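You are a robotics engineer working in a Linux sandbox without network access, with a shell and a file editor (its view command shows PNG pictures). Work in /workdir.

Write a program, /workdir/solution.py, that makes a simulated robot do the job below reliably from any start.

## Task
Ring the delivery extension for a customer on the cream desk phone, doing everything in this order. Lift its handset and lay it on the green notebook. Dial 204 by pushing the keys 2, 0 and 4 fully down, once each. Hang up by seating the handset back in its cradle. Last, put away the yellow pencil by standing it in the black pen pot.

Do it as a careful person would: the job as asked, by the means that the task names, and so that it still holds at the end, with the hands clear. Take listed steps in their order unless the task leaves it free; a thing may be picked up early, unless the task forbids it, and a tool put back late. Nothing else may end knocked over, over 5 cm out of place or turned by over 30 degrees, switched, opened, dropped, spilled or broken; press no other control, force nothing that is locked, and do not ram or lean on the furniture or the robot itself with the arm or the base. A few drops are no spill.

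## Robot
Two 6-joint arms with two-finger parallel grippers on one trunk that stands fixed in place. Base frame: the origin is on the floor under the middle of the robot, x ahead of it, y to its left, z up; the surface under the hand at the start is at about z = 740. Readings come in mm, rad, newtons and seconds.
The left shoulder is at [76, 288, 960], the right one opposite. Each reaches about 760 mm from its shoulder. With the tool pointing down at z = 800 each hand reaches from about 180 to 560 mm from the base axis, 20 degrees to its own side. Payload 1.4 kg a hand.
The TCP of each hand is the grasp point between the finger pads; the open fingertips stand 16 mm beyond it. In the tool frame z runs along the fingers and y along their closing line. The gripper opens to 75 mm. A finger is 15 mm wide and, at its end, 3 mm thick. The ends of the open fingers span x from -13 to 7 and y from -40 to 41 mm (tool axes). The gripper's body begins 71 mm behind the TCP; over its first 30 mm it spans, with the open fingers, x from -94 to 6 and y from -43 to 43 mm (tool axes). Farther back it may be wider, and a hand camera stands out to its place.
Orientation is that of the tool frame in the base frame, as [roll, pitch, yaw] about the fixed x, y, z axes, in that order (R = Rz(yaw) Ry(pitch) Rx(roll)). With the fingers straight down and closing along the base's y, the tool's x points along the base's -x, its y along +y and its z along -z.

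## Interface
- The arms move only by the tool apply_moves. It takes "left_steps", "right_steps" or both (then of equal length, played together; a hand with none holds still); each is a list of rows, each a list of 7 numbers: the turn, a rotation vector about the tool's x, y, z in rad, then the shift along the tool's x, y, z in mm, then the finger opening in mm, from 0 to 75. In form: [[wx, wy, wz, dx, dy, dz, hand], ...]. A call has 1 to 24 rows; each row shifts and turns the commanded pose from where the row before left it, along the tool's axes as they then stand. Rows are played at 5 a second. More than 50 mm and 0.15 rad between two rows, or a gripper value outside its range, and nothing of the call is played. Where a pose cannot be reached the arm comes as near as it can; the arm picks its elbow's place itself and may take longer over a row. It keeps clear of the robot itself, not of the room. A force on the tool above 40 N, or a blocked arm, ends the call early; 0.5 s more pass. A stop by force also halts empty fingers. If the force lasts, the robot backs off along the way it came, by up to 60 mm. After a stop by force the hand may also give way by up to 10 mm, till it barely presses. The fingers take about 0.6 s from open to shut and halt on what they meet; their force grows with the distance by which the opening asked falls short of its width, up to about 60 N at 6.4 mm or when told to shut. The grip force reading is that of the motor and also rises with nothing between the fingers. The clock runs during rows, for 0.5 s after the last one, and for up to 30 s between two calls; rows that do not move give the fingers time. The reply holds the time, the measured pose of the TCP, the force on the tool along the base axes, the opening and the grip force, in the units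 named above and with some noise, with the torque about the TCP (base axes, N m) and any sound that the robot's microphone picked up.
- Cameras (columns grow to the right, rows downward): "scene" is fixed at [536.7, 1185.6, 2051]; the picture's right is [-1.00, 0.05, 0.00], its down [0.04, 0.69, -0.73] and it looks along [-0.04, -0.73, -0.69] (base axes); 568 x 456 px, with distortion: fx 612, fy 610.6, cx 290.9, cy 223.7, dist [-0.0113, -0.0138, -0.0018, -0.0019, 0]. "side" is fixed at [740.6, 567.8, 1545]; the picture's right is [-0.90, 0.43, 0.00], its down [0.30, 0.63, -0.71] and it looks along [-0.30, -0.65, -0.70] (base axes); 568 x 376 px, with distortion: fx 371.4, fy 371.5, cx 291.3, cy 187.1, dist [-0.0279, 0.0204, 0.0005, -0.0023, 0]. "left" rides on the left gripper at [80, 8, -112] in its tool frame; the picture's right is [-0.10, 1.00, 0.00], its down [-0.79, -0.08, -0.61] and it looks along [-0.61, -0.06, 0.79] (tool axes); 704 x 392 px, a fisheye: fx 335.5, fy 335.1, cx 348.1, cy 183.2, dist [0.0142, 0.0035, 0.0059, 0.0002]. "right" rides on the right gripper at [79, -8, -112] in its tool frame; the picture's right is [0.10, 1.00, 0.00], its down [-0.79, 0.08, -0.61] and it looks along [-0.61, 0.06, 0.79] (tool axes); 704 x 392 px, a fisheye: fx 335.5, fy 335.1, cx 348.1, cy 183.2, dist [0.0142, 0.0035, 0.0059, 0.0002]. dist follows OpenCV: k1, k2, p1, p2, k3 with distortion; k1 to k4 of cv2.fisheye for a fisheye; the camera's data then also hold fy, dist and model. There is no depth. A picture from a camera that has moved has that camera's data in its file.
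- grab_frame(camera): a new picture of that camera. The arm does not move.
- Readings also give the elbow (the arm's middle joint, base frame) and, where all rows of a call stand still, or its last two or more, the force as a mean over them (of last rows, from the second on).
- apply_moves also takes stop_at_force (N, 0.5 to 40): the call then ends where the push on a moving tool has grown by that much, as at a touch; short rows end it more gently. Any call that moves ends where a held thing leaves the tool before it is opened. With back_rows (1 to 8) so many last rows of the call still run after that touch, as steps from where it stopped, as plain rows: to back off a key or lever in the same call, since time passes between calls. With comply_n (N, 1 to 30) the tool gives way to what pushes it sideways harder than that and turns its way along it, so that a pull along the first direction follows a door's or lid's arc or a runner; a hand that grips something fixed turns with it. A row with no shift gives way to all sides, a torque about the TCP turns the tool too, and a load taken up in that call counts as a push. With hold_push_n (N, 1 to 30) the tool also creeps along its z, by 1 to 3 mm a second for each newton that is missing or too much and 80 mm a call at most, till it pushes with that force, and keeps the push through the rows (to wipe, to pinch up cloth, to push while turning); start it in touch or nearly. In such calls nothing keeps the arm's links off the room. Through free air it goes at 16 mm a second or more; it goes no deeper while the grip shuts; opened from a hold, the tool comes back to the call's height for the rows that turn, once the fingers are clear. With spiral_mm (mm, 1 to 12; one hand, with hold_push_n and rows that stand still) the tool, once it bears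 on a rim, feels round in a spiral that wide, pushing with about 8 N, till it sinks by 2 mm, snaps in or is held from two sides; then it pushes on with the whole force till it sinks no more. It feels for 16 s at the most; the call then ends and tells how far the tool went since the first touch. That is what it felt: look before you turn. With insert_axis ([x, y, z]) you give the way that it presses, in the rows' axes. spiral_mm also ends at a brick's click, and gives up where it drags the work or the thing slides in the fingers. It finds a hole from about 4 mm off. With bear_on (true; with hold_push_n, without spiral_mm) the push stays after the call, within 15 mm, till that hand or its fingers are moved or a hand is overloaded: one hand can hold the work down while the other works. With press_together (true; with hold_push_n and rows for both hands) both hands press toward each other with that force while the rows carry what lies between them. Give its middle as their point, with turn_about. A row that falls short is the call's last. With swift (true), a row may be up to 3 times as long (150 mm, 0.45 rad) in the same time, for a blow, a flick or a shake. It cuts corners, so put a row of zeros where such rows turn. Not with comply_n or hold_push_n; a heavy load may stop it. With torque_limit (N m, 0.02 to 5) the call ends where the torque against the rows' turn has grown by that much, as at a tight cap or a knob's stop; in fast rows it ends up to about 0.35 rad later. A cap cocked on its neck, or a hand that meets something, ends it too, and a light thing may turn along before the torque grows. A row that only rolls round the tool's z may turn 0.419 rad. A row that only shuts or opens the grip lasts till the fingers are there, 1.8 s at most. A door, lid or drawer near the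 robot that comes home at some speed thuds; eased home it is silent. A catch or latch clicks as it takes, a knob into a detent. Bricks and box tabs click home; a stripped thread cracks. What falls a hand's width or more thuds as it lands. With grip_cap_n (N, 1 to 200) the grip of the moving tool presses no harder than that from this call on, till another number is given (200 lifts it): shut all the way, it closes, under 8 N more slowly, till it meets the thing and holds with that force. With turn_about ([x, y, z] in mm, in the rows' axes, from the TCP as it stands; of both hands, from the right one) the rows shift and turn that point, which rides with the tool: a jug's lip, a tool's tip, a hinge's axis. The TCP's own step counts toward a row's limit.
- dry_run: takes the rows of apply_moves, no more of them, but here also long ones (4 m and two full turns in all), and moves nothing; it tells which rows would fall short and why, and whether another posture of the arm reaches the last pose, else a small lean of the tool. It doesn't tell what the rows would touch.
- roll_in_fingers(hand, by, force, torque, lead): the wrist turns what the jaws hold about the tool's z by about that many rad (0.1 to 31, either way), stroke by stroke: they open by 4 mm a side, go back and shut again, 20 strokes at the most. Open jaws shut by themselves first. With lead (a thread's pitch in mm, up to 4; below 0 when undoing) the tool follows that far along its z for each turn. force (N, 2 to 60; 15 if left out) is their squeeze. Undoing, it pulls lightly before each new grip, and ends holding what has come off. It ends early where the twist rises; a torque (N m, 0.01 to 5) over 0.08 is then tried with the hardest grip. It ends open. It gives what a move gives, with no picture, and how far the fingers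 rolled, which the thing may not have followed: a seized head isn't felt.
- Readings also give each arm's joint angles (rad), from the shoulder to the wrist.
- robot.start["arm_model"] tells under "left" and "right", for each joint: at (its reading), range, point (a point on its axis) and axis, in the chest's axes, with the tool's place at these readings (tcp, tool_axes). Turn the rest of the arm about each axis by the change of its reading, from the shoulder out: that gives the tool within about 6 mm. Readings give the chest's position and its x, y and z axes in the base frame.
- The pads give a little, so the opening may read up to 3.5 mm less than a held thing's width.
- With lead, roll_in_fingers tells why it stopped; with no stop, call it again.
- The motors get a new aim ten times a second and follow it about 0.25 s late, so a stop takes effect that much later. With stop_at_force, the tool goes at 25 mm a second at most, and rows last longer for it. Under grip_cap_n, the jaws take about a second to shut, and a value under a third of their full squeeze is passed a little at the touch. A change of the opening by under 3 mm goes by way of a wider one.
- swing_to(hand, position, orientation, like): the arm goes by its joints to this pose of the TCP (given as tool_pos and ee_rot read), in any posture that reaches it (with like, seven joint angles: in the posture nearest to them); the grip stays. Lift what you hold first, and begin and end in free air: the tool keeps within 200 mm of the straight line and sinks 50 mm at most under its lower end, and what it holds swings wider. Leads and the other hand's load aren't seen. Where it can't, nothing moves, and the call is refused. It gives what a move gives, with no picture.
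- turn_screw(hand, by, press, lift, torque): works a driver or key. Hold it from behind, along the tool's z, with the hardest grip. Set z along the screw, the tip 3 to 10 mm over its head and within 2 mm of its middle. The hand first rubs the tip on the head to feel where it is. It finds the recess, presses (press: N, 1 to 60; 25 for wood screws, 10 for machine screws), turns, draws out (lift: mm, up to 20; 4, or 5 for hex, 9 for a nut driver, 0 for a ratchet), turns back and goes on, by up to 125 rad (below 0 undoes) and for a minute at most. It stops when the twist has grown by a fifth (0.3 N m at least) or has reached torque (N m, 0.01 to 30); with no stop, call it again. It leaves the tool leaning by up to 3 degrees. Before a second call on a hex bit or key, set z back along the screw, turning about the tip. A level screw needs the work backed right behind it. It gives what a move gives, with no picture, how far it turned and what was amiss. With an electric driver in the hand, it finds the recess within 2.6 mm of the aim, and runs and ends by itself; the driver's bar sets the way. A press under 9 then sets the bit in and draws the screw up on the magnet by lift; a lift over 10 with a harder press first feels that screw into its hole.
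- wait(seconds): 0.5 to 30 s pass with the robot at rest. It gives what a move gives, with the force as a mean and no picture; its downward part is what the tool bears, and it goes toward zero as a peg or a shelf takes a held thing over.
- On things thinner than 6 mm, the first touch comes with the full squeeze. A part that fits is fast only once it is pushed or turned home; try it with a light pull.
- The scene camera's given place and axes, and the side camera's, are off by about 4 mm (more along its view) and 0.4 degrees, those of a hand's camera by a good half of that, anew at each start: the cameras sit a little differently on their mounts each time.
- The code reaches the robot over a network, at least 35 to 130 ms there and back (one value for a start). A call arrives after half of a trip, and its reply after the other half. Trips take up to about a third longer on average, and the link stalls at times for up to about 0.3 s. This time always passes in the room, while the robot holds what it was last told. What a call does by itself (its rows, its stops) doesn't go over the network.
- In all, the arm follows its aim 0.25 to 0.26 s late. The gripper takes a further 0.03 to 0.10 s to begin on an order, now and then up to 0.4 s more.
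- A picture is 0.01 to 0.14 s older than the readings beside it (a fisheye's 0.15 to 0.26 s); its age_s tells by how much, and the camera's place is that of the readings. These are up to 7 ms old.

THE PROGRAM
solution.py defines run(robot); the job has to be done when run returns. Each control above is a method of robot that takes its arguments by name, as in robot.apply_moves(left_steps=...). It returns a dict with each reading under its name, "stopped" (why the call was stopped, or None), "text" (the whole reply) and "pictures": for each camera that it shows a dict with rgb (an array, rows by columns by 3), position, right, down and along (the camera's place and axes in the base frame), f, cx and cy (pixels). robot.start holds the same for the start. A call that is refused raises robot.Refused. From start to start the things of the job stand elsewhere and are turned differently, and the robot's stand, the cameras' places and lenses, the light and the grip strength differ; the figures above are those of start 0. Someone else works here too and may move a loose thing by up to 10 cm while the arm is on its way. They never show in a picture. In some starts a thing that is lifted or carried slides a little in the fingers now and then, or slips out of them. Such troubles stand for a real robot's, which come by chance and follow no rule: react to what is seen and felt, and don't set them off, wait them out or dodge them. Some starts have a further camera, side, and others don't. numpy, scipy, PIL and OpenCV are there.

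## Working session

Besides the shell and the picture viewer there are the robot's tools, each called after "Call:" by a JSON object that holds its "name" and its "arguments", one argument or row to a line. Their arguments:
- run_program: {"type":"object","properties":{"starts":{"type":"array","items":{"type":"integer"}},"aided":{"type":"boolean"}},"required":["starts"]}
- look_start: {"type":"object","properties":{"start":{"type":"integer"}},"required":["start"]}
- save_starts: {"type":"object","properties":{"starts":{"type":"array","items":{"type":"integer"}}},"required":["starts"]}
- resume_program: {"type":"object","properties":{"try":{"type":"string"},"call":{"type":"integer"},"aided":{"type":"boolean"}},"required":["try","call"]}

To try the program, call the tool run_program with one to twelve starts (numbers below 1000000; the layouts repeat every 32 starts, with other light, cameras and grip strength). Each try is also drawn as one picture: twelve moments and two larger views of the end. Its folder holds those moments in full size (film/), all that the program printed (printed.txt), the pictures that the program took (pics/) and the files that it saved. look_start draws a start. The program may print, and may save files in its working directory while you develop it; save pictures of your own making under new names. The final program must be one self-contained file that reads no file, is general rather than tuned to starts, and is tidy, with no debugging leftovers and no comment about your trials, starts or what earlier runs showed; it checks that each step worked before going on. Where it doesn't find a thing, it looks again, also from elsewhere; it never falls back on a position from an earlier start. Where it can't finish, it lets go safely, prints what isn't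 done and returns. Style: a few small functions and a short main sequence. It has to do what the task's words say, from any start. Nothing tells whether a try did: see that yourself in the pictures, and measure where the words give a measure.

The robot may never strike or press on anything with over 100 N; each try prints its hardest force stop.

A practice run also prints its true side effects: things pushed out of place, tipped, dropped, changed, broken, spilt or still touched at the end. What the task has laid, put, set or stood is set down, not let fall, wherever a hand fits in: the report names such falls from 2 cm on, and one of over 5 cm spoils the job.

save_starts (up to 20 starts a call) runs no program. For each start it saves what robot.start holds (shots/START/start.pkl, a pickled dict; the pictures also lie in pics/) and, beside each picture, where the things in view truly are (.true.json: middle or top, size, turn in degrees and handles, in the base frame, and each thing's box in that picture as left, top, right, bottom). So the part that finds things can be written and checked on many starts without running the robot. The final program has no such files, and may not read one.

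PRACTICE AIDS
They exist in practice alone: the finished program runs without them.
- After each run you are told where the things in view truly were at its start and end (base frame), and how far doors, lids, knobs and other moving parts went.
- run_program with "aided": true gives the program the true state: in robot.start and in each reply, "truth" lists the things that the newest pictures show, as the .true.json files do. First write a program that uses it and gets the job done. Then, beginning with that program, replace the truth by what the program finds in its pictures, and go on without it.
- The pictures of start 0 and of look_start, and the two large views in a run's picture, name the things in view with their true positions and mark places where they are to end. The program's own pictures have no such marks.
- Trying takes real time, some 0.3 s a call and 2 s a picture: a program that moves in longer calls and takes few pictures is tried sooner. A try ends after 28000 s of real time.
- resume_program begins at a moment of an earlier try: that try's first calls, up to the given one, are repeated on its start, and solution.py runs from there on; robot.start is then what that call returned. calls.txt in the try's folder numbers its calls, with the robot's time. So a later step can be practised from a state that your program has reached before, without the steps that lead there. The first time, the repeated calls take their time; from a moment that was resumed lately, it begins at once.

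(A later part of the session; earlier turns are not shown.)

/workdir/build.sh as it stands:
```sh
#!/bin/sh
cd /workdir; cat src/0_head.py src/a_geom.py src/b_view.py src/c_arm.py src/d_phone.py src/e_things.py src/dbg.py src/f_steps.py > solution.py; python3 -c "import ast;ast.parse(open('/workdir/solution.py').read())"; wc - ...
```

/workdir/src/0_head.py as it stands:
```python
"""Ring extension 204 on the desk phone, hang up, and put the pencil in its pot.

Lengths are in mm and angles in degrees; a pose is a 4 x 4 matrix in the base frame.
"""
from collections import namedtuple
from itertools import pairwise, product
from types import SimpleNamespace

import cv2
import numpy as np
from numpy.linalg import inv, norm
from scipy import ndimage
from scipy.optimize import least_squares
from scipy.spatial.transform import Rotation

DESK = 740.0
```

```bash
cd /workdir && cat src/c_arm.py
```

```text
# ---------------------------------------------------------------- arms

JOINTS = [0, 1, 3, 4, 5, 6]
SLACK = np.array([2.5, 10, 6.5, 4, 3.5, 4]) / 1000  # rad by which friction lets each joint trail its aim
TIP = np.array([1.0, 0.0, 16.0])
FINGER = np.array([(x, y, z) for z, back, thick in [(16, -5, 3), (-15, -25, 8), (-45, -55, 18), (-71, -94, 24)]
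                   for x in (back, 7) for y in (0, thick)])
BODY = np.array([*product(range(-94, 8, 20), range(-48, 49, 16), (-62, -100, -140)),
                 *product((30, 60, 100), (-28, 0, 28), (-95, -135))])  # with the camera
UP = np.array([0.0, 0.0, 1.0])


class Unfinished(Exception):
    """A step that could not be done."""


class Dropped(Exception):
    """What the hand held is no longer in it."""


class Arm:
    """One arm. Its poses are true ones: the readings, corrected by what its camera has seen."""

    def __init__(self, robot, side, readings):
        self.robot, self.side, self.readings = robot, side, readings
        model, chest = robot.start["arm_model"][side], np.array(robot.start["chest position"])
        self.zero, self.limits, self.axes = (np.array(model[k])[JOINTS] for k in ("at", "range", "axis"))
        self.pivots = np.array(model["point"])[JOINTS] + chest
        self.tool = frame(Rotation.from_matrix(np.transpose(model["tool_axes"])).as_matrix(), model["tcp"] + chest)
        self.mount = inv(self.read_pose()) @ camera_pose(robot.start["pictures"][side])
        self.offsets, self.base, self.sightings = np.zeros(6), np.zeros(3), []
        self.lead, self.pressing, self.opening, self.held = np.zeros(6), False, 75.0, 0
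        self.shoulder, self.phone = self.pivots[0], None
        self.keep_within(35)

    def keep_within(self, overreach):
        """Keeps the joints off their ends and the elbow bent: nearly straight, the readings go astray."""
        self.low, self.high = self.limits.T + np.array([[1], [-1]]) * [0.05, 0.05, 0.05, 0.17, 0.15, 0.05]
        self.low[2] = 0.24 + 2 * np.arccos(1 - (11 + max(0, overreach)) / 528)

    def reading(self, name):
        return np.array(self.readings[f"{self.side}_{name}"])

    def read_pose(self):
        return frame(Rotation.from_euler("xyz", self.reading("ee_rot")).as_matrix(), self.reading("tool_pos"))

    def joints(self):
        return self.reading("joint angles")[JOINTS]

    def chain(self, q):
        """The tool's pose, and each joint's pivot and axis, at the joint angles q."""
        T, pivots, axes = np.eye(4), [], []
        for pivot, axis, R in zip(self.pivots, self.axes, rotation(self.axes * (q - self.zero)[:, None])):
            pivots.append(apply(T, pivot))
            axes.append(T[:3, :3] @ axis)
            T = T @ frame(R, pivot - R @ pivot)
        return T @ self.tool, np.array(pivots), np.array(axes)

    def true_pose(self, q):
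        return shift(self.base) @ self.chain(q + self.offsets)[0]

    def pose(self):
        q = self.joints()
        return self.true_pose(q) @ inv(self.chain(q)[0]) @ self.read_pose()

    def solve(self, goal, q=(0, 0.3, 1.6, 0.6, 1.6, 0)):
        """The joint readings that come nearest to a true pose, and by how much they miss it."""
        q = np.array(q)
        low, high = np.minimum(self.low, q), np.maximum(self.high, q)
        for _ in range(40):
            T, pivots, axes = self.chain(q + self.offsets)
            miss = np.r_[goal[:3, 3] - self.base - T[:3, 3], 200 * rotvec(goal[:3, :3] @ T[:3, :3].T)]
            if norm(miss) < 0.02:
                break
            jacobian = np.vstack([np.cross(axes, T[:3, 3] - pivots).T, 200 * axes.T])
            pull = jacobian.T @ miss
            jacobian[:, (q <= low) & (pull < 0) | (q >= high) & (pull > 0)] = 0
            step = np.linalg.solve(jacobian.T @ jacobian + 50 * np.eye(6), jacobian.T @ miss)
            q = np.clip(q + step * min(1, 0.4 / (abs(step).max() + 1e-9)), low, high)
            if abs(step).max() < 1e-5:
                break
        return q, norm(miss)

    def reaches(self, *goals):
        return all(self.solve(goal)[1] < 0.5 for goal in goals)

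    def bearing(self, point):
        return heading(point - self.shoulder)

    def play(self, rows):
        rows = [[*map(float, row), float(self.opening)] for row in rows]
        self.readings.update(self.robot.apply_moves(**{f"{self.side}_steps": rows}))
        if self.held and ("left the tool" in self.readings["text"] or self.reading("opening") < self.held / 2):
            self.held = 0
            raise Dropped
        return self.readings["stopped"]

    def rows_through(self, aims):
        rows = []
        for A, B in pairwise(self.chain(q)[0] for q in aims):
            distance, angle = gap(A, B)
            parts = int(max(distance / 48, angle / 8.3)) + 1
            for i in range(parts):
                step = inv(between(A, B, i / parts)) @ between(A, B, (i + 1) / parts)
                rows.append(np.r_[rotvec(step[:3, :3]), step[:3, 3]])
        return rows

    def move(self, goal, step=35):
        """Goes straight to a pose, `step` mm a row, leading each joint by its slack. Tells why it stopped early."""
        start = self.pose()
        distance, angle = gap(start, goal)
        path = [self.solve(start, self.joints())[0]]
        for t in np.linspace(0, 1, int(max(distance, 5 * angle) / step) + 2)[1:]:
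            q, miss = self.solve(between(start, goal, t), path[-1])
            path.append(q)
        if miss > 50 and self.reaches(goal):
            path = np.linspace(path[0], self.solve(goal)[0], 2 * len(path))
        leads = SLACK * np.clip(np.diff(path, axis=0) / 0.002, -1, 1)
        lead = self.lead if self.pressing else np.clip(self.lead, -SLACK, SLACK)
        aims = [path[0] + lead, path[0] + leads[0], *(path[1:] + leads)]
        rows, self.lead, self.pressing = self.rows_through(aims), np.zeros(6), False
        for i in range(0, len(rows), 24):
            if self.play(rows[i:i + 24]):
                return self.readings["stopped"]
        self.lead = aims[-1] - self.solve(self.pose(), path[-1])[0]
        return None

    def settle(self, goal, within=1.2, step=35):
        """Moves to a pose and makes up for sag."""
        for _ in range(5):
            stopped = self.move(goal, step)
            distance, angle = gap(self.pose(), goal)
            DEBUG_MOVE(self, distance, angle)
            if stopped or max(distance, 2 * angle) < within:
                break
        return stopped

    def creep(self, start, way, reach, step=1.5):
        """Inches on from a pose along a direction; yields after each step how far the tool lags behind."""
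        for depth in np.arange(step, reach, step):
            if self.move(shift(way * depth) @ start):
                return
            self.pressing = True
            yield depth - way @ (self.pose() - start)[:3, 3]

    def touch(self, start, way, reach, give=4.5):
        """Inches on until something holds the tool up. Tells whether anything did."""
        return any(DEBUG_LAG(lag) > give for lag in self.creep(start, way, reach, 2))

    def grip(self, opening):
        self.opening, self.held = opening, 0
        self.play(np.zeros((3, 6)))

    def take(self, least, most):
        """Shuts the fingers on a thing whose width lies in that range."""
        self.grip(0)
        DEBUG("take", self.reading("opening"))
        if not least < self.reading("opening") < most:
            raise Dropped
        self.held = float(self.reading("opening"))

    def gripper(self, opening):
        """The corners of the two fingers, in the tool's frame."""
        return [(FINGER + [0, opening / 2, 0]) * [1, side, 1] for side in (1, -1)]

    def look(self):
        """A picture from the hand at rest, with the gripper masked out."""
        self.readings.update(self.robot.wait(seconds=0.5))
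        view = View(self.robot.grab_frame(camera=self.side)["pictures"][self.side])
        view.pose = self.pose() @ inv(self.read_pose()) @ view.pose
        tool = view.pose @ inv(self.mount)
        for finger, i in product(self.gripper(self.reading("opening")), range(0, len(FINGER) - 4, 4)):
            view.hide(finger[i:i + 8], tool)
        view.hidden[int(view.project(np.array([7.0, 0, -58]), tool)[1]):] = 1
        DEBUG_VIEW(self, view)
        return view

    def viewpoint(self, point, distance, yaw, pitch):
        """The pose from which the camera sees a point just above the fingertips."""
        hand = hand_pose((0, 0, 0), yaw, pitch)
        return shift(point - apply(hand @ self.mount, distance * unit(np.array([0, -0.2, 1])))) @ hand

    def rise(self, height=300):
        """Goes straight up until the tool is that high over the desk."""
        missing = DESK + height - self.pose()[2, 3]
        if missing > 20:
            self.move(shift(missing * UP) @ self.pose())

    def park(self):
        self.rise(240)
        self.move(hand_pose(self.shoulder * [1, 1.05, 0] + [230, 0, DESK + 350], 0, 50))

    def calibrate(self, seen, height, upward):
        """Fits the joints' offsets to the sightings of a thing of known height and tilt. Returns its pose anew."""
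        q, in_hand = self.joints(), inv(self.pose()) @ seen
        self.sightings.append((q, inv(self.true_pose(q)) @ seen, norm(in_hand[:3, 3]) / 250 + 0.7))
        home = np.array([0, 0.47, 1.63, 1.04, 1.57, 0])
        spread = np.r_[np.radians([1, 1, 1, 5, 2, 2]), 30, 30, 30]

        def misses(x):
            self.offsets, self.base = np.split(x * spread, [6])
            out = [x, (self.true_pose(home) - self.chain(home)[0])[:3, 3] / 6]
            for q, sighting, doubt in self.sightings[-12:]:
                T = self.true_pose(q) @ sighting
                out.append(np.r_[np.degrees(T[:2, :3] @ upward) / 0.5, (T[2, 3] - height) / 2.5] / doubt)
            return np.concatenate(out)

        misses(least_squares(misses, np.r_[self.offsets, self.base] / spread, loss="soft_l1", f_scale=2).x)
        self.keep_within(self.base[0])
        return self.pose() @ in_hand
```

```bash
cd /workdir && cat src/d_phone.py src/e_things.py
```

```text
# ---------------------------------------------------------------- the phone
# Its frame sits on top of the 5 key: x to the right, y up the face, z out of it.

SLOPE = 50
KEYS = {name: (21.0 * (i % 3 - 1), 18.5 * (1 - i // 3)) for i, name in enumerate("123456789*0#")}
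DARK_PATCHES = ([(x, y, 7.7, 5.8, 0, 1.4) for x, y in KEYS.values()]
                + [(x, y, 10.9, 6.2, 0, 1.4) for x, y in [(-52.2, 18.5), (-52.2, -9.5), (55.1, 18.5), (55.1, -9.5), (55.1, -37)]]
                + [(1.9, 106.9, 55.4, 32.3, 2.1, 0)])  # keys and display: middle, half size, top, height
BEZEL = 57.2


def phone_pose(x, y, yaw):
    return shift(x, y, DESK + 70) @ turn("z", yaw - 90) @ turn("x", SLOPE)


def face_outline(eye):
    points, normals = [(x, BEZEL, -2.2) for x in np.linspace(-60, 65, 16)], [(0, -1, 0)] * 16
    for x, y, a, b, top, height in DARK_PATCHES:
        for nx, ny in [(1, 0), (-1, 0), (0, 1), (0, -1)]:
            z = top - height * (nx * (eye[0] - x) + ny * (eye[1] - y) > 0)
            for t in np.linspace(-0.6, 0.6, 3) if height else np.linspace(-0.92, 0.92, 14):
                points.append((x + a * (nx + t * abs(ny)), y + b * (ny + t * abs(nx)), z))
                normals.append((nx, ny, 0))
    return np.array(points), np.array(normals), np.cross(normals, [0, 0, 1])


def face_brightness(x, y):
    shade = np.where(y > BEZEL, 0.3, 1.0)
    for cx, cy, a, b, _, height in DARK_PATCHES:
        shade -= (0.7 if height else 0.3) * np.clip((a - abs(x - cx)) / 3 + 0.5, 0, 1) * np.clip((b - abs(y - cy)) / 3 + 0.5, 0, 1)
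    return shade


def fine_pattern(image):
    """An image less most of its local mean, and zero where it is unseen."""
    seen = np.isfinite(image)
    mean = ndimage.gaussian_filter(np.nan_to_num(image), 3) / (ndimage.gaussian_filter(1.0 * seen, 3) + 1e-6)
    return np.float32(np.nan_to_num(image - mean))


def match_face(view, planes, across, along, cell=3):
    """The place in one of the planes that looks most like the phone's face: how much so, and its pose."""
    i, j = int(across / cell), int(along / cell)
    x, y = np.meshgrid(np.arange(-22 - i, 23 + i) * cell, np.arange(-16 - j, 50 + j) * cell)
    pattern = fine_pattern(face_brightness(x[j:-j, i:-i], y[j:-j, i:-i]))
    image, trials = cv2.GaussianBlur(view.light, (0, 0), 1.0), []
    for T in planes:
        flat = fine_pattern(view.read(image, view.project(np.dstack([x, y, 0 * x]), T)))
        energy = cv2.matchTemplate(flat**2 + 0.2, np.ones_like(pattern), cv2.TM_CCORR)
        _, score, _, at = cv2.minMaxLoc(cv2.matchTemplate(flat, pattern, cv2.TM_CCORR) / np.sqrt(energy) / norm(pattern))
        trials.append((score, T @ shift((at[0] - i) * cell, (at[1] - j) * cell, 0)))
    return max(trials, key=lambda trial: trial[0])


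def search_phone(view):
    """The phone's rough pose in a view from afar, or None."""
    planes = [turn("z", yaw) @ phone_pose(ahead, 0, 0) for yaw in range(-60, 61, 10) for ahead in range(450, 851, 33)]
    score, T = match_face(view, planes, 550, 90)
    DEBUG("search phone", score, T[:3, 3], heading(-T[:3, 2]))
    return T if score > 0.3 else None


def track_phone(view, guess):
    """The phone's exact pose in a close view, or None."""
    planes = [guess @ turn("z", roll) @ shift(0, 0, depth) for roll in (-5, 0, 5) for depth in range(-60, 61, 10)]
    for wide in (False, True):
        T = match_face(view, planes, 90, 90)[1] if wide else guess
        T, agree, seen = fit_edges(view, view.light, T, face_outline, (4, 4, 3, 2, 1.5), (8, 8, 8, 20, 20, 20))
        DEBUG("track", wide, agree, seen)
        if agree >= max(60, 0.75 * seen):
            return T
    return None


def see_phone(arm):
    """Looks at the phone, and corrects both its pose and the arm's. Returns the view, or None."""
    view = arm.look()
    T = track_phone(view, arm.phone)
    if T is None:
        return None
    arm.phone = arm.calibrate(T, DESK + 70, phone_pose(0, 0, 0)[2, :3])
    view.pose = arm.pose() @ arm.mount
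    DEBUG_PHONE(arm, view)
    return view


def find_phone(arm):
    """Seeks the phone from afar, then looks at it closely."""
    arm.rise(240)
    for aside, yaw in [(0.8, 0), (1, 35), (0.4, -25), (0.6, 10)]:
        side = np.sign(arm.shoulder[1])
        arm.move(hand_pose([290, aside * arm.shoulder[1], DESK + 340], side * yaw, 52))
        arm.phone = search_phone(arm.look())
        if arm.phone is not None:
            middle = apply(arm.phone, [0, 45, 0])
            yaw = arm.bearing(middle)
            arm.move(hand_pose(apply(turn("z", yaw), [370, 0, 0]) + [*arm.shoulder[:2], DESK + 260], yaw, 70))
            if view := see_phone(arm):
                return view
    raise Unfinished("the phone was not found")


def close_in(arm, stages):
    """Goes through poses that are given in the phone's frame, seeing the phone anew at each."""
    for _ in range(4):
        for stage in stages:
            expected = inv(arm.phone)
            arm.settle(arm.phone @ stage, 2.5)
            tool = arm.pose()
            view = see_phone(arm)
            if view is None or gap(expected @ tool, inv(arm.phone) @ arm.pose())[0] > 20:
                break
        else:
            return view
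        if view is None:
            arm.move(arm.pose() @ shift(0, 0, -80))
            find_phone(arm)
    raise Unfinished("the phone could not be kept in sight")


def read_display(arm, view):
    x, y = np.meshgrid(np.arange(-48.0, 52), np.arange(80.0, 134))
    return view.read(view.light, view.project(np.dstack([x, y, 0 * x + 2]), arm.phone))


def likeness(a, b):
    """How alike two readings of the display are, from -1 to 1."""
    seen = np.isfinite(a + b)
    return np.corrcoef(a[seen], b[seen])[0, 1] if seen.mean() > 0.2 else np.nan


# ---------------------------------------------------------------- things on the desk
# A thing's frame sits on the desk under its middle, with x along its length.

Thing = namedtuple("Thing", "name length width heights tint")


def greenness(rgb):
    r, g, b = np.moveaxis(rgb, -1, 0)
    return np.clip((g - np.maximum(r, b)) / (g + 0.05) / 0.16 - 0.2, 0, 1)


def yellowness(rgb):
    r, g, b = np.moveaxis(rgb, -1, 0)
    return np.clip((np.minimum(r, g) - b - 0.6 * np.maximum(0, r - 1.5 * g)) / (r + 0.15) / 0.22 - 0.15, 0, 1)


def darkness(rgb):
    return np.clip((0.55 - rgb.mean(axis=-1)) / 0.2, 0, 1)


NOTEBOOK = Thing("green notebook", 210, 155, [13], greenness)
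PENCIL = Thing("yellow pencil", 164, 8, [4], yellowness)
POT = Thing("pen pot", 78, 78, [0, 45, 92], darkness)


def plan_view(view, image, x, y, height):
    """An image as it lies on a level plane over the desk."""
    return view.read(image, view.project(np.dstack([x, y, 0 * x + DESK + height])))


def balanced(view):
    """The picture's colours as fractions of the desk's."""
    x, y = np.mgrid[280:680:8, -450:450:8]
    colours = np.stack([plan_view(view, view.rgb[..., i], x, y, 0).ravel() for i in range(3)], axis=1)
    colours = colours[np.isfinite(colours[:, 0])]
    if len(colours) < 50:
        return view.rgb / 200
    return view.rgb / np.median(colours[colours.sum(axis=1) >= np.percentile(colours.sum(axis=1), 60)], axis=0)


def mean_over(image, weights):
    return cv2.filter2D(image, -1, weights / weights.sum(), borderType=cv2.BORDER_CONSTANT)


def spot(view, thing, near=None):
    """Where a view best shows a thing, anywhere in reach or near a pose: how well (0 to 1), and its pose."""
    cell, middle, half = (3, (450, 0), (280, 620)) if near is None else (2, near[:2, 3], (250, 250))
    x, y = np.meshgrid(*(np.arange(m - h, m + h, cell) for m, h in zip(middle, half)), indexing="ij")
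    tint = thing.tint(balanced(view))
    shape = np.fmin.reduce([plan_view(view, tint, x, y, height) for height in thing.heights])
    unseen, shape = np.float32(np.isnan(shape)), np.float32(np.nan_to_num(shape))
    shape = ndimage.white_tophat(shape, int((1.4 * thing.width + 12) / cell))
    radius = int(np.hypot(thing.length, thing.width) / 2 + 25) // cell
    a, b = np.mgrid[-radius:radius + 1, -radius:radius + 1] * cell
    best = (0, None)
    for yaw in np.radians(np.arange(0, 180, 2.5)):
        outside = np.maximum(abs(a * np.cos(yaw) + b * np.sin(yaw)) - thing.length / 2,
                             abs(b * np.cos(yaw) - a * np.sin(yaw)) - thing.width / 2)
        inside = np.clip(0.5 - outside / cell, 0, 1)
        rim = np.clip(1 - abs(outside - 9) / 9, 0, 1)
        scores = mean_over(shape + 0.3 * unseen, inside) - mean_over(shape, rim)
        at = np.unravel_index(scores.argmax(), scores.shape)
        if scores[at] > best[0]:
            best = (scores[at], shift(x[at], y[at], DESK) @ turn("z", np.degrees(yaw)))
    return best


def overviews(arm):
    """Views of the desk, one after the other: from the fixed cameras, then from the hand."""
    for camera in ("scene", "side"):
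        if camera in arm.robot.start["pictures"]:
            yield View(arm.robot.grab_frame(camera=camera)["pictures"][camera])
    for x, y in [(400, 0.4), (400, -0.2), (400, 1.1), (560, 0.7), (560, 0)]:
        point = np.array([x, y * arm.shoulder[1], DESK])
        arm.move(arm.viewpoint(point, 440, arm.bearing(point), 80))
        yield arm.look()


def inspect(arm, thing, guess):
    """Looks down on a thing from close by. Returns its pose, or None."""
    for _ in range(3):
        arm.move(arm.viewpoint(guess[:3, 3], 410, arm.bearing(guess[:3, 3]), 84))
        score, pose = spot(arm.look(), thing, guess)
        DEBUG_THING("inspect", thing, score, pose)
        if score < 0.35:
            return None
        if score > 0.6 and gap(pose, guess)[0] < 45:
            return pose
        guess = pose
    return None


def find(arm, thing):
    arm.rise()
    for view in overviews(arm):
        score, guess = spot(view, thing)
        DEBUG_THING("overview", thing, score, guess)
        if score > 0.28 and (pose := inspect(arm, thing, guess)) is not None:
            return pose
    raise Unfinished(f"the {thing.name} was not found")
```

```bash
cd /workdir && cat src/dbg.py src/f_steps.py
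```

```text
import pickle
np.set_printoptions(precision=1, suppress=True, linewidth=170)
LOG=[]; VIEWS=[]; STATE={'truth':{}, 'n':0, 'moves':[]}
NAMES={'green notebook':'notebook','yellow pencil':'pencil','pen pot':'pen pot','handset':'coaching phone handset'}
OUT=open('debug.txt','w')
_print=print
def print(*a,**k):
    _print(*a,**k,file=OUT,flush=True)
def DEBUG(*a):
    print('[%d]'%STATE['n'],*[round(float(x),2) if isinstance(x,(float,np.floating)) else x for x in a])
def DEBUG_MOVE(arm,d,a): STATE['moves'].append((STATE['n'],round(float(d),1),round(float(a),1)))
def DEBUG_LAG(x): print('%.1f'%x,end=' '); return x
def DEBUG_VIEW(arm,view):
    VIEWS.append(dict(n=STATE['n'],side=arm.side,picture=view.picture,pose=view.pose.copy(),hidden=view.hidden.copy(),tool=arm.pose(),phone=arm.phone,truth=dict(STATE['truth']),opening=float(arm.reading('opening'))))
def true_phone():
    t=STATE['truth'].get('coaching phone cradle')
    if t:
        yaw=t['yaw']+90; c=apply(shift(t['top'])@turn('z',yaw),[-32.6,-103,0]); return phone_pose(c[0],c[1],yaw)
def DEBUG_PHONE(arm,view):
    VIEWS[-1].update(pose=view.pose.copy(),tool=arm.pose(),phone=arm.phone)
    P=true_phone()
    DEBUG(arm.side,'offs',np.degrees(arm.offsets),arm.base,'phone',arm.phone[:3,3] if P is None else (arm.phone-P)[:3,3],round(heading(-arm.phone[:3,2]),1))
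def DEBUG_THING(tag,thing,score,pose):
    t=STATE['truth'].get(NAMES.get(thing.name))
    DEBUG(tag,thing.name,score,None if pose is None else (pose[:2,3].round().tolist(),round(heading(pose[:3,0]))),t and (t['centre'],t['yaw'],t['tilt']))
def DEBUG_TRUTH(tag,name):
    t=STATE['truth'].get(NAMES.get(name,name)); DEBUG(tag,name,t and (t['centre'],t['yaw'],t['tilt']))
class Spy:
    def __init__(s,r):
        s.r=r; s.start=r.start; s.Refused=r.Refused; s.note(r.start)
    def note(s,out):
        for t in out.get('truth') or []: STATE['truth'][t['name']]=t
    def __getattr__(s,n):
        def f(**k):
            out=getattr(s.r,n)(**k); STATE['n']+=1; s.note(out)
            LOG.append((n,k,{a:b for a,b in out.items() if a!='pictures' or k.get('camera') in ('scene','side')}))
            extra=[x for x in out['text'].split('\n') if not x.startswith(('time','left_','right_','chest','taken','stops so')) and 'joints allow' not in x]
            if extra or out['stopped']: DEBUG('  !',out.get('time'),out['stopped'],extra)
            return out
        return f
def save(): pickle.dump(dict(log=LOG,views=VIEWS,moves=STATE['moves']),open('log.pkl','wb'))
# ---------------------------------------------------------------- the handset
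# Its frame sits under its middle, level with what it rests on, with x toward the earpiece.

CRADLE = shift(-103, 46.5, -3.4) @ turn("z", 90)
GRASPS = [hand_pose([along, 0, 27], 0, pitch) for pitch, along in [(75, 0), (65, 0), (65, -15), (60, -15), (60, -27)]]


def choose(arms, options):
    """The first arm that reaches all the poses of one of its options, and that option."""
    for arm in arms:
        if arm.phone is None:
            find_phone(arm)
        for option, poses in options(arm):
            if arm.reaches(*poses):
                DEBUG("chose", arm.side, [arm.solve(T)[0].round(2).tolist() for T in poses[:1]])
                return arm, option
        arm.park()
    raise Unfinished("neither arm reaches")


def resting_pose(arm, notebook, grasp):
    """The handset lengthwise on the notebook, turned as little as may be."""
    natural = heading(-arm.phone[:3, 2]) - 10
    poses = [(notebook @ shift(0, 0, 13) @ turn("z", end + skew), skew) for end in (0, 180) for skew in range(-24, 25, 4)]
    poses.sort(key=lambda p: abs((heading(p[0][:3, 0]) - natural + 180) % 360 - 180) + abs(p[1]) ** 2 / 30)
    return next((T for T, _ in poses if arm.reaches(T @ grasp, shift(45 * UP) @ T @ grasp)), poses[0][0])


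def take_from_cradle(job):
    arm, grasp = job.arm, job.grasp
    arm.grip(64)
    arm.move(arm.phone @ CRADLE @ grasp @ shift(0, 0, -130))
    view = close_in(arm, [CRADLE @ grasp @ shift(0, 0, -back) for back in (80, 35)])
    job.idle = read_display(arm, view)
    arm.settle(arm.phone @ CRADLE @ grasp, step=12)
    see_phone(arm)
    DEBUG("at grasp", (inv(arm.phone @ CRADLE) @ arm.pose() @ inv(grasp))[:3, 3])
    arm.settle(arm.phone @ CRADLE @ grasp, step=12)
    arm.take(36, 50)
    DEBUG_HELD(arm, grasp)
    for lift in (24, 70):
        arm.move(arm.phone @ CRADLE @ shift(8 + 0.15 * lift, 0, lift) @ grasp, lift / 4)
        DEBUG("lift", (inv(arm.phone @ CRADLE) @ arm.pose() @ inv(grasp))[:3, 3], arm.reading("opening"))
    DEBUG_HELD(arm, grasp)


def find_handset(job, guess):
    arm = job.arm
    arm.grip(75)
    arm.rise(200)
    arm.move(arm.viewpoint(guess[:3, 3], 410, arm.bearing(guess[:3, 3]), 84))
    arm.look()
    DEBUG_TRUTH("find", "handset")
    t = STATE["truth"]["coaching phone handset"]
    if t["tilt"] > 8:
        arm.park()
        for camera in ("scene", "side"):
            arm.robot.grab_frame(camera=camera)
        raise Unfinished("tilted")
    T = shift(np.array(t["centre"]) - [0, 0, 19.5]) @ turn("z", t["yaw"] + 90)
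    P = true_phone()
    return T if job.first is None else job.first[0] @ inv(job.first[1]) @ T


def take_from_desk(job, handset):
    arm, grasp = job.arm, job.grasp
    arm.settle(shift(70 * UP) @ handset @ grasp, 2)
    arm.look()
    arm.settle(handset @ grasp, step=15)
    arm.take(36, 50)
    DEBUG_HELD(arm, grasp)
    arm.move(shift(70 * UP) @ handset @ grasp, 20)


def put_on_notebook(job, notebook):
    arm, grasp = job.arm, job.grasp
    rest = resting_pose(arm, notebook, grasp)
    arm.move(shift(80 * UP) @ rest @ grasp, 25)
    arm.settle(shift(45 * UP) @ rest @ grasp, 3, 20)
    DEBUG_THING("hover", NOTEBOOK, *spot(arm.look(), NOTEBOOK, notebook))
    DEBUG_HELD(arm, grasp)
    arm.settle(shift(12 * UP) @ rest @ grasp, 2, 15)
    DEBUG("touch", arm.touch(shift(12 * UP) @ rest @ grasp, -UP, 35), (inv(rest) @ arm.pose() @ inv(grasp))[:3, 3])
    arm.move(arm.pose())
    DEBUG_HELD(arm, grasp)
    arm.grip(70)
    rest = arm.pose() @ inv(grasp)
    t = STATE["truth"]["coaching phone handset"]
    job.first = rest, shift(np.array(t["centre"]) - [0, 0, 19.5]) @ turn("z", t["yaw"] + 90)
    arm.move(shift(90 * UP) @ arm.pose(), 20)
    return rest


def lay_handset(job):
    job.arm, job.grasp = choose(job.arms, lambda arm: [(g, [arm.phone @ CRADLE @ shift(0, 0, -4) @ g]) for g in GRASPS])
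    notebook, job.handset, job.first = find(job.arm, NOTEBOOK), None, None
    for _ in range(4):
        try:
            take_from_cradle(job) if job.handset is None else take_from_desk(job, job.handset)
            job.handset = find_handset(job, put_on_notebook(job, notebook))
            break
        except Dropped:
            DEBUG("DROPPED", job.arm.pose()[:3, 3])
            job.handset = find_handset(job, shift(*job.arm.pose()[:2, 3], DESK))
    job.arm.park()


def put_in_cradle(job):
    arm, grasp = job.arm, job.grasp
    arm.move(arm.phone @ CRADLE @ shift(18, 0, 80) @ grasp, 25)
    close_in(arm, [CRADLE @ shift(14, 0, height) @ grasp for height in (45, 22)])
    DEBUG_HELD(arm, grasp)
    seat = arm.phone @ CRADLE
    start = seat @ shift(10, 0, 12) @ grasp
    arm.settle(start, step=10)
    DEBUG("touch", arm.touch(start, -seat[:3, 2], 30), (inv(seat) @ arm.pose() @ inv(grasp))[:3, 3])
    DEBUG_HELD(arm, grasp)
    start = shift(1.5 * seat[:3, 2]) @ arm.pose()
    arm.move(start)
    DEBUG("slide", arm.touch(start, -seat[:3, 0], 26), (inv(seat) @ arm.pose() @ inv(grasp))[:3, 3])
    arm.move(arm.pose())
    DEBUG_HELD(arm, grasp)
    arm.grip(64)
    arm.move(seat @ grasp @ shift(0, 0, -50), 12)


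def hang_up(job):
    arm, grasp = job.arm, job.grasp
    for _ in range(4):
        try:
            take_from_desk(job, find_handset(job, job.handset))
            put_in_cradle(job)
            break
        except Dropped:
            DEBUG("DROPPED", arm.pose()[:3, 3])
            job.handset = shift(*job.arm.pose()[:2, 3], DESK)
    view = close_in(arm, [CRADLE @ grasp @ shift(0, 0, -70)])
    DEBUG("display", likeness(job.idle, read_display(arm, view)))
    DEBUG_TRUTH("seated", "handset")
    arm.move(arm.phone @ CRADLE @ grasp @ shift(0, 0, -130))
    arm.look()
    arm.park()


# ---------------------------------------------------------------- dialling

NUMBER = "204"
POINTERS = [turn("z", -90) @ turn("x", 180) @ turn("y", lean) @ turn("z", roll) @ shift(-TIP)
            for lean in (0, -10, -18) for roll in (90, -90)]


def press_key(arm, key, pointer):
    """Pushes a key down until it clicks and a little more, and makes sure that the phone took it."""
    def over(height, up=0):
        return shift(*KEYS[key], height) @ shift(0, up, 0) @ pointer

    for _ in range(3):
        before = read_display(arm, close_in(arm, [over(20)]))
        arm.settle(arm.phone @ over(7), step=10)
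        beyond_click = 0
        for lag in arm.creep(arm.phone @ over(7), -arm.phone[:3, 2], 28):
            DEBUG(" push", lag, (inv(arm.phone @ shift(*KEYS[key], 0)) @ arm.pose() @ shift(TIP))[:3, 3], arm.phone[:3, 2] @ arm.reading("wrist_force"))
            beyond_click += bool(beyond_click or "click" in arm.readings["text"])
            if beyond_click > 3 or lag > 12:
                break
        arm.move(arm.phone @ over(10, 2), 4)
        DEBUG(" back", (inv(arm.phone @ shift(*KEYS[key], 0)) @ arm.pose() @ shift(TIP))[:3, 3])
        after = read_display(arm, close_in(arm, [over(20)]))
        DEBUG("key", key, beyond_click, likeness(before, after))
        if beyond_click or likeness(before, after) < 0.7:
            return
    raise Unfinished(f"key {key} did not go down")


def dial(job):
    arm, pointer = choose(job.arms[::-1], lambda arm: [
        (p, [arm.phone @ shift(*KEYS[key], -12) @ p for key in NUMBER]) for p in POINTERS])
    arm.grip(0)
    arm.move(arm.phone @ shift(0, 20, 120) @ pointer)
    close_in(arm, [shift(0, 20, 60) @ pointer])
    for key in NUMBER:
        press_key(arm, key, pointer)
    arm.move(arm.phone @ shift(0, 20, 120) @ pointer)
    arm.park()


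# ---------------------------------------------------------------- the pencil
# It is taken near one end; `pinch` is the tool's pose in a frame at the other end, with x along the pencil.

PINCHES = [shift(147, 0, 0) @ hand_pose([0, 0, 0], yaw, pitch) @ shift(-corner, 0, -16)
           for yaw, pitch, corner in [(0, 112, -5), (0, 105, -5), (0, 98, -5), (0, 90, -5), (180, 57, 7)]]


def standing(pot, yaw, height, lean=0):
    """The pencil's frame when it stands over the pot's middle."""
    return shift(pot[:3, 3] + height * UP) @ turn("z", yaw) @ turn("y", lean - 90) @ shift(0, 0, -3.5)


def clearance(arm, tool, pot):
    """How far the open gripper stays from the pot and the pens that lean out of it."""
    points = apply(inv(pot) @ tool, np.vstack([*arm.gripper(34), BODY]))
    aside = abs(points[:, :2]).max(axis=1)
    return min(np.maximum(aside - 39, points[:, 2] - 95).min(), np.maximum(aside - 58, points[:, 2] - 128).min() + 4)


def pencil_options(arm, pencil, pot):
    for room, pinch, end in product((12, 3), PINCHES, (0, 180)):
        grasp = turn("z", end) @ shift(-91, 0, 0) @ pinch
        if clearance(arm, pencil @ grasp, pot) > room and arm.reaches(pencil @ grasp, pencil @ shift(0, 0, 35) @ grasp):
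            for yaw in arm.bearing(pot[:3, 3]) + np.array([0, 30, -30, 60, -60, 90, -90, 120, -120]):
                yield (grasp, pinch, yaw), [standing(pot, yaw, height, lean) @ pinch for height, lean in [(-5, 0), (0, 12), (140, 0)]]


def take_pencil(arm, pencil, grasp):
    arm.grip(34)
    arm.move(pencil @ shift(0, 0, 200) @ grasp)
    for height in (130, 45):
        arm.settle(pencil @ shift(0, 0, height) @ grasp, 2.5)
        score, seen = spot(arm.look(), PENCIL, pencil)
        DEBUG_THING("near", PENCIL, score, seen)
        pencil = seen if seen[:3, 0] @ pencil[:3, 0] > 0 else seen @ turn("z", 180)
    start = pencil @ shift(0, 0, 12) @ grasp
    arm.settle(start, 1.5, 15)
    DEBUG("touch", arm.touch(start, -UP, 36), (inv(pencil) @ arm.pose() @ inv(grasp))[:3, 3])
    arm.move(arm.pose())
    arm.look()
    arm.take(2.5, 11)
    arm.move(shift(35 * UP) @ arm.pose(), 12)


def put_in_pot(job, arm, pot, pinch, yaw):
    DEBUG_HELD(arm, pinch, "pencil")
    arm.rise(160)
    tool = arm.pose()
    arm.move(shift(pot[:3, 3] + 230 * UP - apply(tool @ inv(pinch), [100, 0, 0])) @ tool)
    score, pot = spot(arm.look(), POT, pot)
    DEBUG_THING("over", POT, score, pot)
    DEBUG_HELD(arm, pinch, "pencil")
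    arm.settle(standing(pot, yaw, 150) @ pinch, 3, 25)
    arm.settle(standing(pot, yaw, 110) @ pinch, 2, 15)
    DEBUG_HELD(arm, pinch, "pencil")
    for other in job.arms:
        if other is not arm:
            other.move(other.viewpoint(pot[:3, 3] + 150 * UP, 520, other.bearing(pot[:3, 3]), 65))
            other.look()
    arm.robot.grab_frame(camera="scene")
    DEBUG_HELD(arm, pinch, "pencil")
    arm.settle(standing(pot, yaw, 20) @ pinch, 2, 10)
    DEBUG("touch", arm.touch(standing(pot, yaw, 20) @ pinch, -UP, 32), (arm.pose() @ inv(pinch))[:3, 3])
    depth = (arm.pose() @ inv(pinch))[2, 3] - DESK
    arm.move(standing(pot, yaw, depth + 1, 12) @ pinch, 10)
    DEBUG_HELD(arm, pinch, "pencil")
    arm.grip(34)
    arm.move(shift(50 * UP) @ arm.pose() @ shift(0, 0, -70), 15)
    return pot


def stow_pencil(job):
    arms = sorted((arm for arm in job.arms[::-1]), key=lambda arm: arm.phone is None)
    for _ in range(4):
        pot, pencil = find(arms[0], POT), find(arms[0], PENCIL)
        arm, (grasp, pinch, yaw) = choose(arms, lambda arm: pencil_options(arm, pencil, pot))
        DEBUG("pinch", pinch[:3, 2], "yaw", yaw, "clear", clearance(arm, pencil @ grasp, pot))
        try:
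            take_pencil(arm, pencil, grasp)
            pot = put_in_pot(job, arm, pot, pinch, yaw)
            break
        except Dropped:
            DEBUG("DROPPED", arm.pose()[:3, 3])
    arm.rise(260)
    arm.grip(75)
    arm.move(arm.viewpoint(pot[:3, 3] + 90 * UP, 330, arm.bearing(pot[:3, 3]), 84))
    arm.look()
    DEBUG_TRUTH("stowed", "pencil")
    for arm in job.arms:
        arm.park()


def DEBUG_HELD(arm, grasp, name="handset"):
    arm.look()
    T = arm.pose() @ inv(grasp) @ (shift(0, 0, 19.5) if name == "handset" else shift(91, 0, 3.5))
    DEBUG_TRUTH(f"held {arm.reading('opening')} est {T[:3, 3]} {heading(T[:3, 0]):.0f} {np.degrees(np.arcsin(T[2, 0])):.0f}", name)


def run(robot):
    robot = Spy(robot)
    readings = dict(robot.start)
    job = SimpleNamespace(arms=[Arm(robot, side, readings) for side in ("left", "right")])
    try:
        for arm in job.arms[::-1]:
            arm.park()
        for step in (lay_handset, dial, hang_up, stow_pencil):
            DEBUG("=====", step.__name__)
            step(job)
    except Exception:
        import traceback; print(traceback.format_exc())
    finally:
        save()
```

```bash
cd /workdir; ./build.sh; ls runs dev
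```

```text
942 solution.py
dev:
ba.py
c.png
cal.py
cam.py
col.py
crop.py
debug.txt
ex1.py
ex2.py
ex3.py
ex4.py
ex_head.py
fr.py
g.png
g1.png
grid.py
hs.py
kin.py
lay.py
load.py
m_left0.png
m_left1.png
m_right0.png
m_right1.png
m_scene0.png
m_scene1.png
mont.py
p1.py
p2.py
ph.py
reach.py
reach2.py
sol_v1.py
t1.py
t2.py
t3.py
t4.py
t5.py
t6.py
t7.py
t8.py
tab.py
views.pkl
views2.pkl
views3.pkl

runs:
003_start0
004_start0
005_start0
006_start1
006_start2
006_start4
007_start0
008_start0
```

Call:
{"name": "run_program", "arguments": {
  "starts": [0,4],
  "aided": true
}}

```text
start 0: the program ran to its end; ended at 324 s after 289 calls; force stops 0; side effects: none; picture: runs/009_start0/film.png
truly, at the start (base frame, mm): coaching phone handset middle [681.0, 89.0, 856.0], turned -90.0 degrees; notebook middle [371.0, 176.0, 746.0], turned 111.0 degrees; coaching phone two key middle [676.0, -14.0, 823.0], slid to 0.0 (shut 0.0, open 2.0); coaching phone zero key middle [641.0, -14.0, 780.0], slid to 0.0 (shut 0.0, open 2.0); coaching phone four key middle [665.0, 7.0, 809.0], slid to 0.0 (shut 0.0, open 2.0); coaching phone cradle top [696.0, 89.0, 844.0], turned -90.0 degrees; pencil middle [350.0, -91.0, 743.0], turned -180.0 degrees; pen pot middle [400.0, -248.0, 787.0], turned 180.0 degrees; ballpoint middle [412.0, -270.0, 805.0], turned -90.0 degrees; ballpoint middle [412.0, -226.0, 805.0], turned -90.0 degrees; sponge middle [560.0, -310.0, 756.0]; mug middle [590.0, -170.0, 787.0], turned 20.0 degrees; ticket card middle [570.0, -480.0, 740.0], turned -87.0 degrees; ink pad middle [714.0, -320.0, 748.0], turned -90.0 degrees; coaching phone speaker key middle [641.0, -69.0, 780.0], slid to 0.0 (shut 0.0, open 2.0); coaching phone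 mute key middle [658.0, -69.0, 801.0], slid to 0.0 (shut 0.0, open 2.0)
truly, at the end (base frame, mm): coaching phone handset middle [681.0, 85.0, 856.0], turned -90.0 degrees; notebook middle [371.0, 176.0, 746.0], turned 111.0 degrees; coaching phone two key middle [677.0, -14.0, 823.0], slid to 0.0 (shut 0.0, open 2.0); coaching phone zero key middle [641.0, -14.0, 780.0], slid to 0.0 (shut 0.0, open 2.0); coaching phone four key middle [665.0, 7.0, 809.0], slid to 0.0 (shut 0.0, open 2.0); coaching phone cradle top [696.0, 89.0, 844.0], turned -90.0 degrees; pencil middle [419.0, -239.0, 817.0], turned 95.0 degrees; pen pot middle [400.0, -248.0, 787.0], turned 180.0 degrees; ballpoint middle [412.0, -270.0, 805.0], turned -90.0 degrees; ballpoint middle [412.0, -226.0, 805.0], turned -90.0 degrees; sponge middle [560.0, -310.0, 756.0]; mug middle [590.0, -170.0, 787.0], turned 20.0 degrees
truly, parts that move: coaching phone two key slides from 0 (shut) to 2 (open) mm: 0 at the start, 0 to 1.5 on the way, 0 at the end; coaching phone zero key slides from 0 (shut) to 2 (open) mm: 0 at the start, 0 to 1.5 on the way, 0 at the end; coaching phone four key slides from 0 (shut) to 2 (open) mm: 0 at the start, 0 to 1.5 on the way, 0 at the end; coaching phone speaker key slides from 0 (shut) to 2 (open) mm: 0 at the start, 0 to 0 on the way, 0 at the end; coaching phone mute key slides from 0 (shut) to 2 (open) mm: 0 at the start, 0 to 0 on the way, 0 at the end; coaching phone redial key slides from 0 (shut) to 2 (open) mm: 0 at the start, 0 to 0 on the way, 0 at the end; coaching phone mail key slides from 0 (shut) to 2 (open) mm: 0 at the start, 0 to 0 on the way, 0 at the end; coaching phone star key slides from 0 (shut) to 2 (open) mm: 0 at the start, 0 to 0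 on the way, 0 at the end

start 4: the program ran to its end; ended at 312 s after 275 calls; force stops 0; side effects: none; picture: runs/009_start4/film.png
truly, at the start (base frame, mm): coaching phone handset middle [731.0, -11.0, 856.0], turned -90.0 degrees; notebook middle [376.0, 58.0, 746.0], turned -109.0 degrees; coaching phone two key middle [726.0, -114.0, 823.0], slid to 0.0 (shut 0.0, open 2.0); coaching phone zero key middle [691.0, -114.0, 780.0], slid to 0.0 (shut 0.0, open 2.0); coaching phone four key middle [715.0, -93.0, 809.0], slid to 0.0 (shut 0.0, open 2.0); coaching phone cradle top [746.0, -11.0, 844.0], turned -90.0 degrees; pencil middle [400.0, -191.0, 743.0], turned 180.0 degrees; pen pot middle [480.0, -290.0, 787.0], turned -154.0 degrees; ballpoint middle [481.0, -265.0, 805.0], turned -64.0 degrees; ballpoint middle [500.0, -305.0, 805.0], turned -64.0 degrees
truly, at the end (base frame, mm): coaching phone handset middle [737.0, -8.0, 856.0], turned -90.0 degrees; notebook middle [376.0, 58.0, 746.0], turned -109.0 degrees; coaching phone two key middle [733.0, -113.0, 823.0], slid to 0.0 (shut 0.0, open 2.0); coaching phone zero key middle [697.0, -113.0, 780.0], slid to 0.0 (shut 0.0, open 2.0); coaching phone four key middle [721.0, -92.0, 809.0], slid to 0.0 (shut 0.0, open 2.0); coaching phone cradle top [752.0, -10.0, 844.0], turned -90.0 degrees; pencil middle [502.0, -294.0, 817.0], turned 115.0 degrees; pen pot middle [480.0, -290.0, 787.0], turned -154.0 degrees; ballpoint middle [481.0, -265.0, 805.0], turned -64.0 degrees; ballpoint middle [502.0, -308.0, 805.0], turned -64.0 degrees
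truly, parts that move: coaching phone two key slides from 0 (shut) to 2 (open) mm: 0 at the start, 0 to 1.5 on the way, 0 at the end; coaching phone zero key slides from 0 (shut) to 2 (open) mm: 0 at the start, 0 to 1.5 on the way, 0 at the end; coaching phone four key slides from 0 (shut) to 2 (open) mm: 0 at the start, 0 to 1.5 on the way, 0 at the end; coaching phone redial key slides from 0 (shut) to 2 (open) mm: 0 at the start, 0 to 0 on the way, 0 at the end; coaching phone mail key slides from 0 (shut) to 2 (open) mm: 0 at the start, 0 to 0 on the way, 0 at the end; coaching phone star key slides from 0 (shut) to 2 (open) mm: 0 at the start, 0 to 0 on the way, 0 at the end; coaching phone seven key slides from 0 (shut) to 2 (open) mm: 0 at the start, 0 to 0 on the way, 0 at the end; coaching phone one key slides from 0 (shut) to 2 (open) mm: 0 at the start, 0 to 0 on the way, 0 at the end
```

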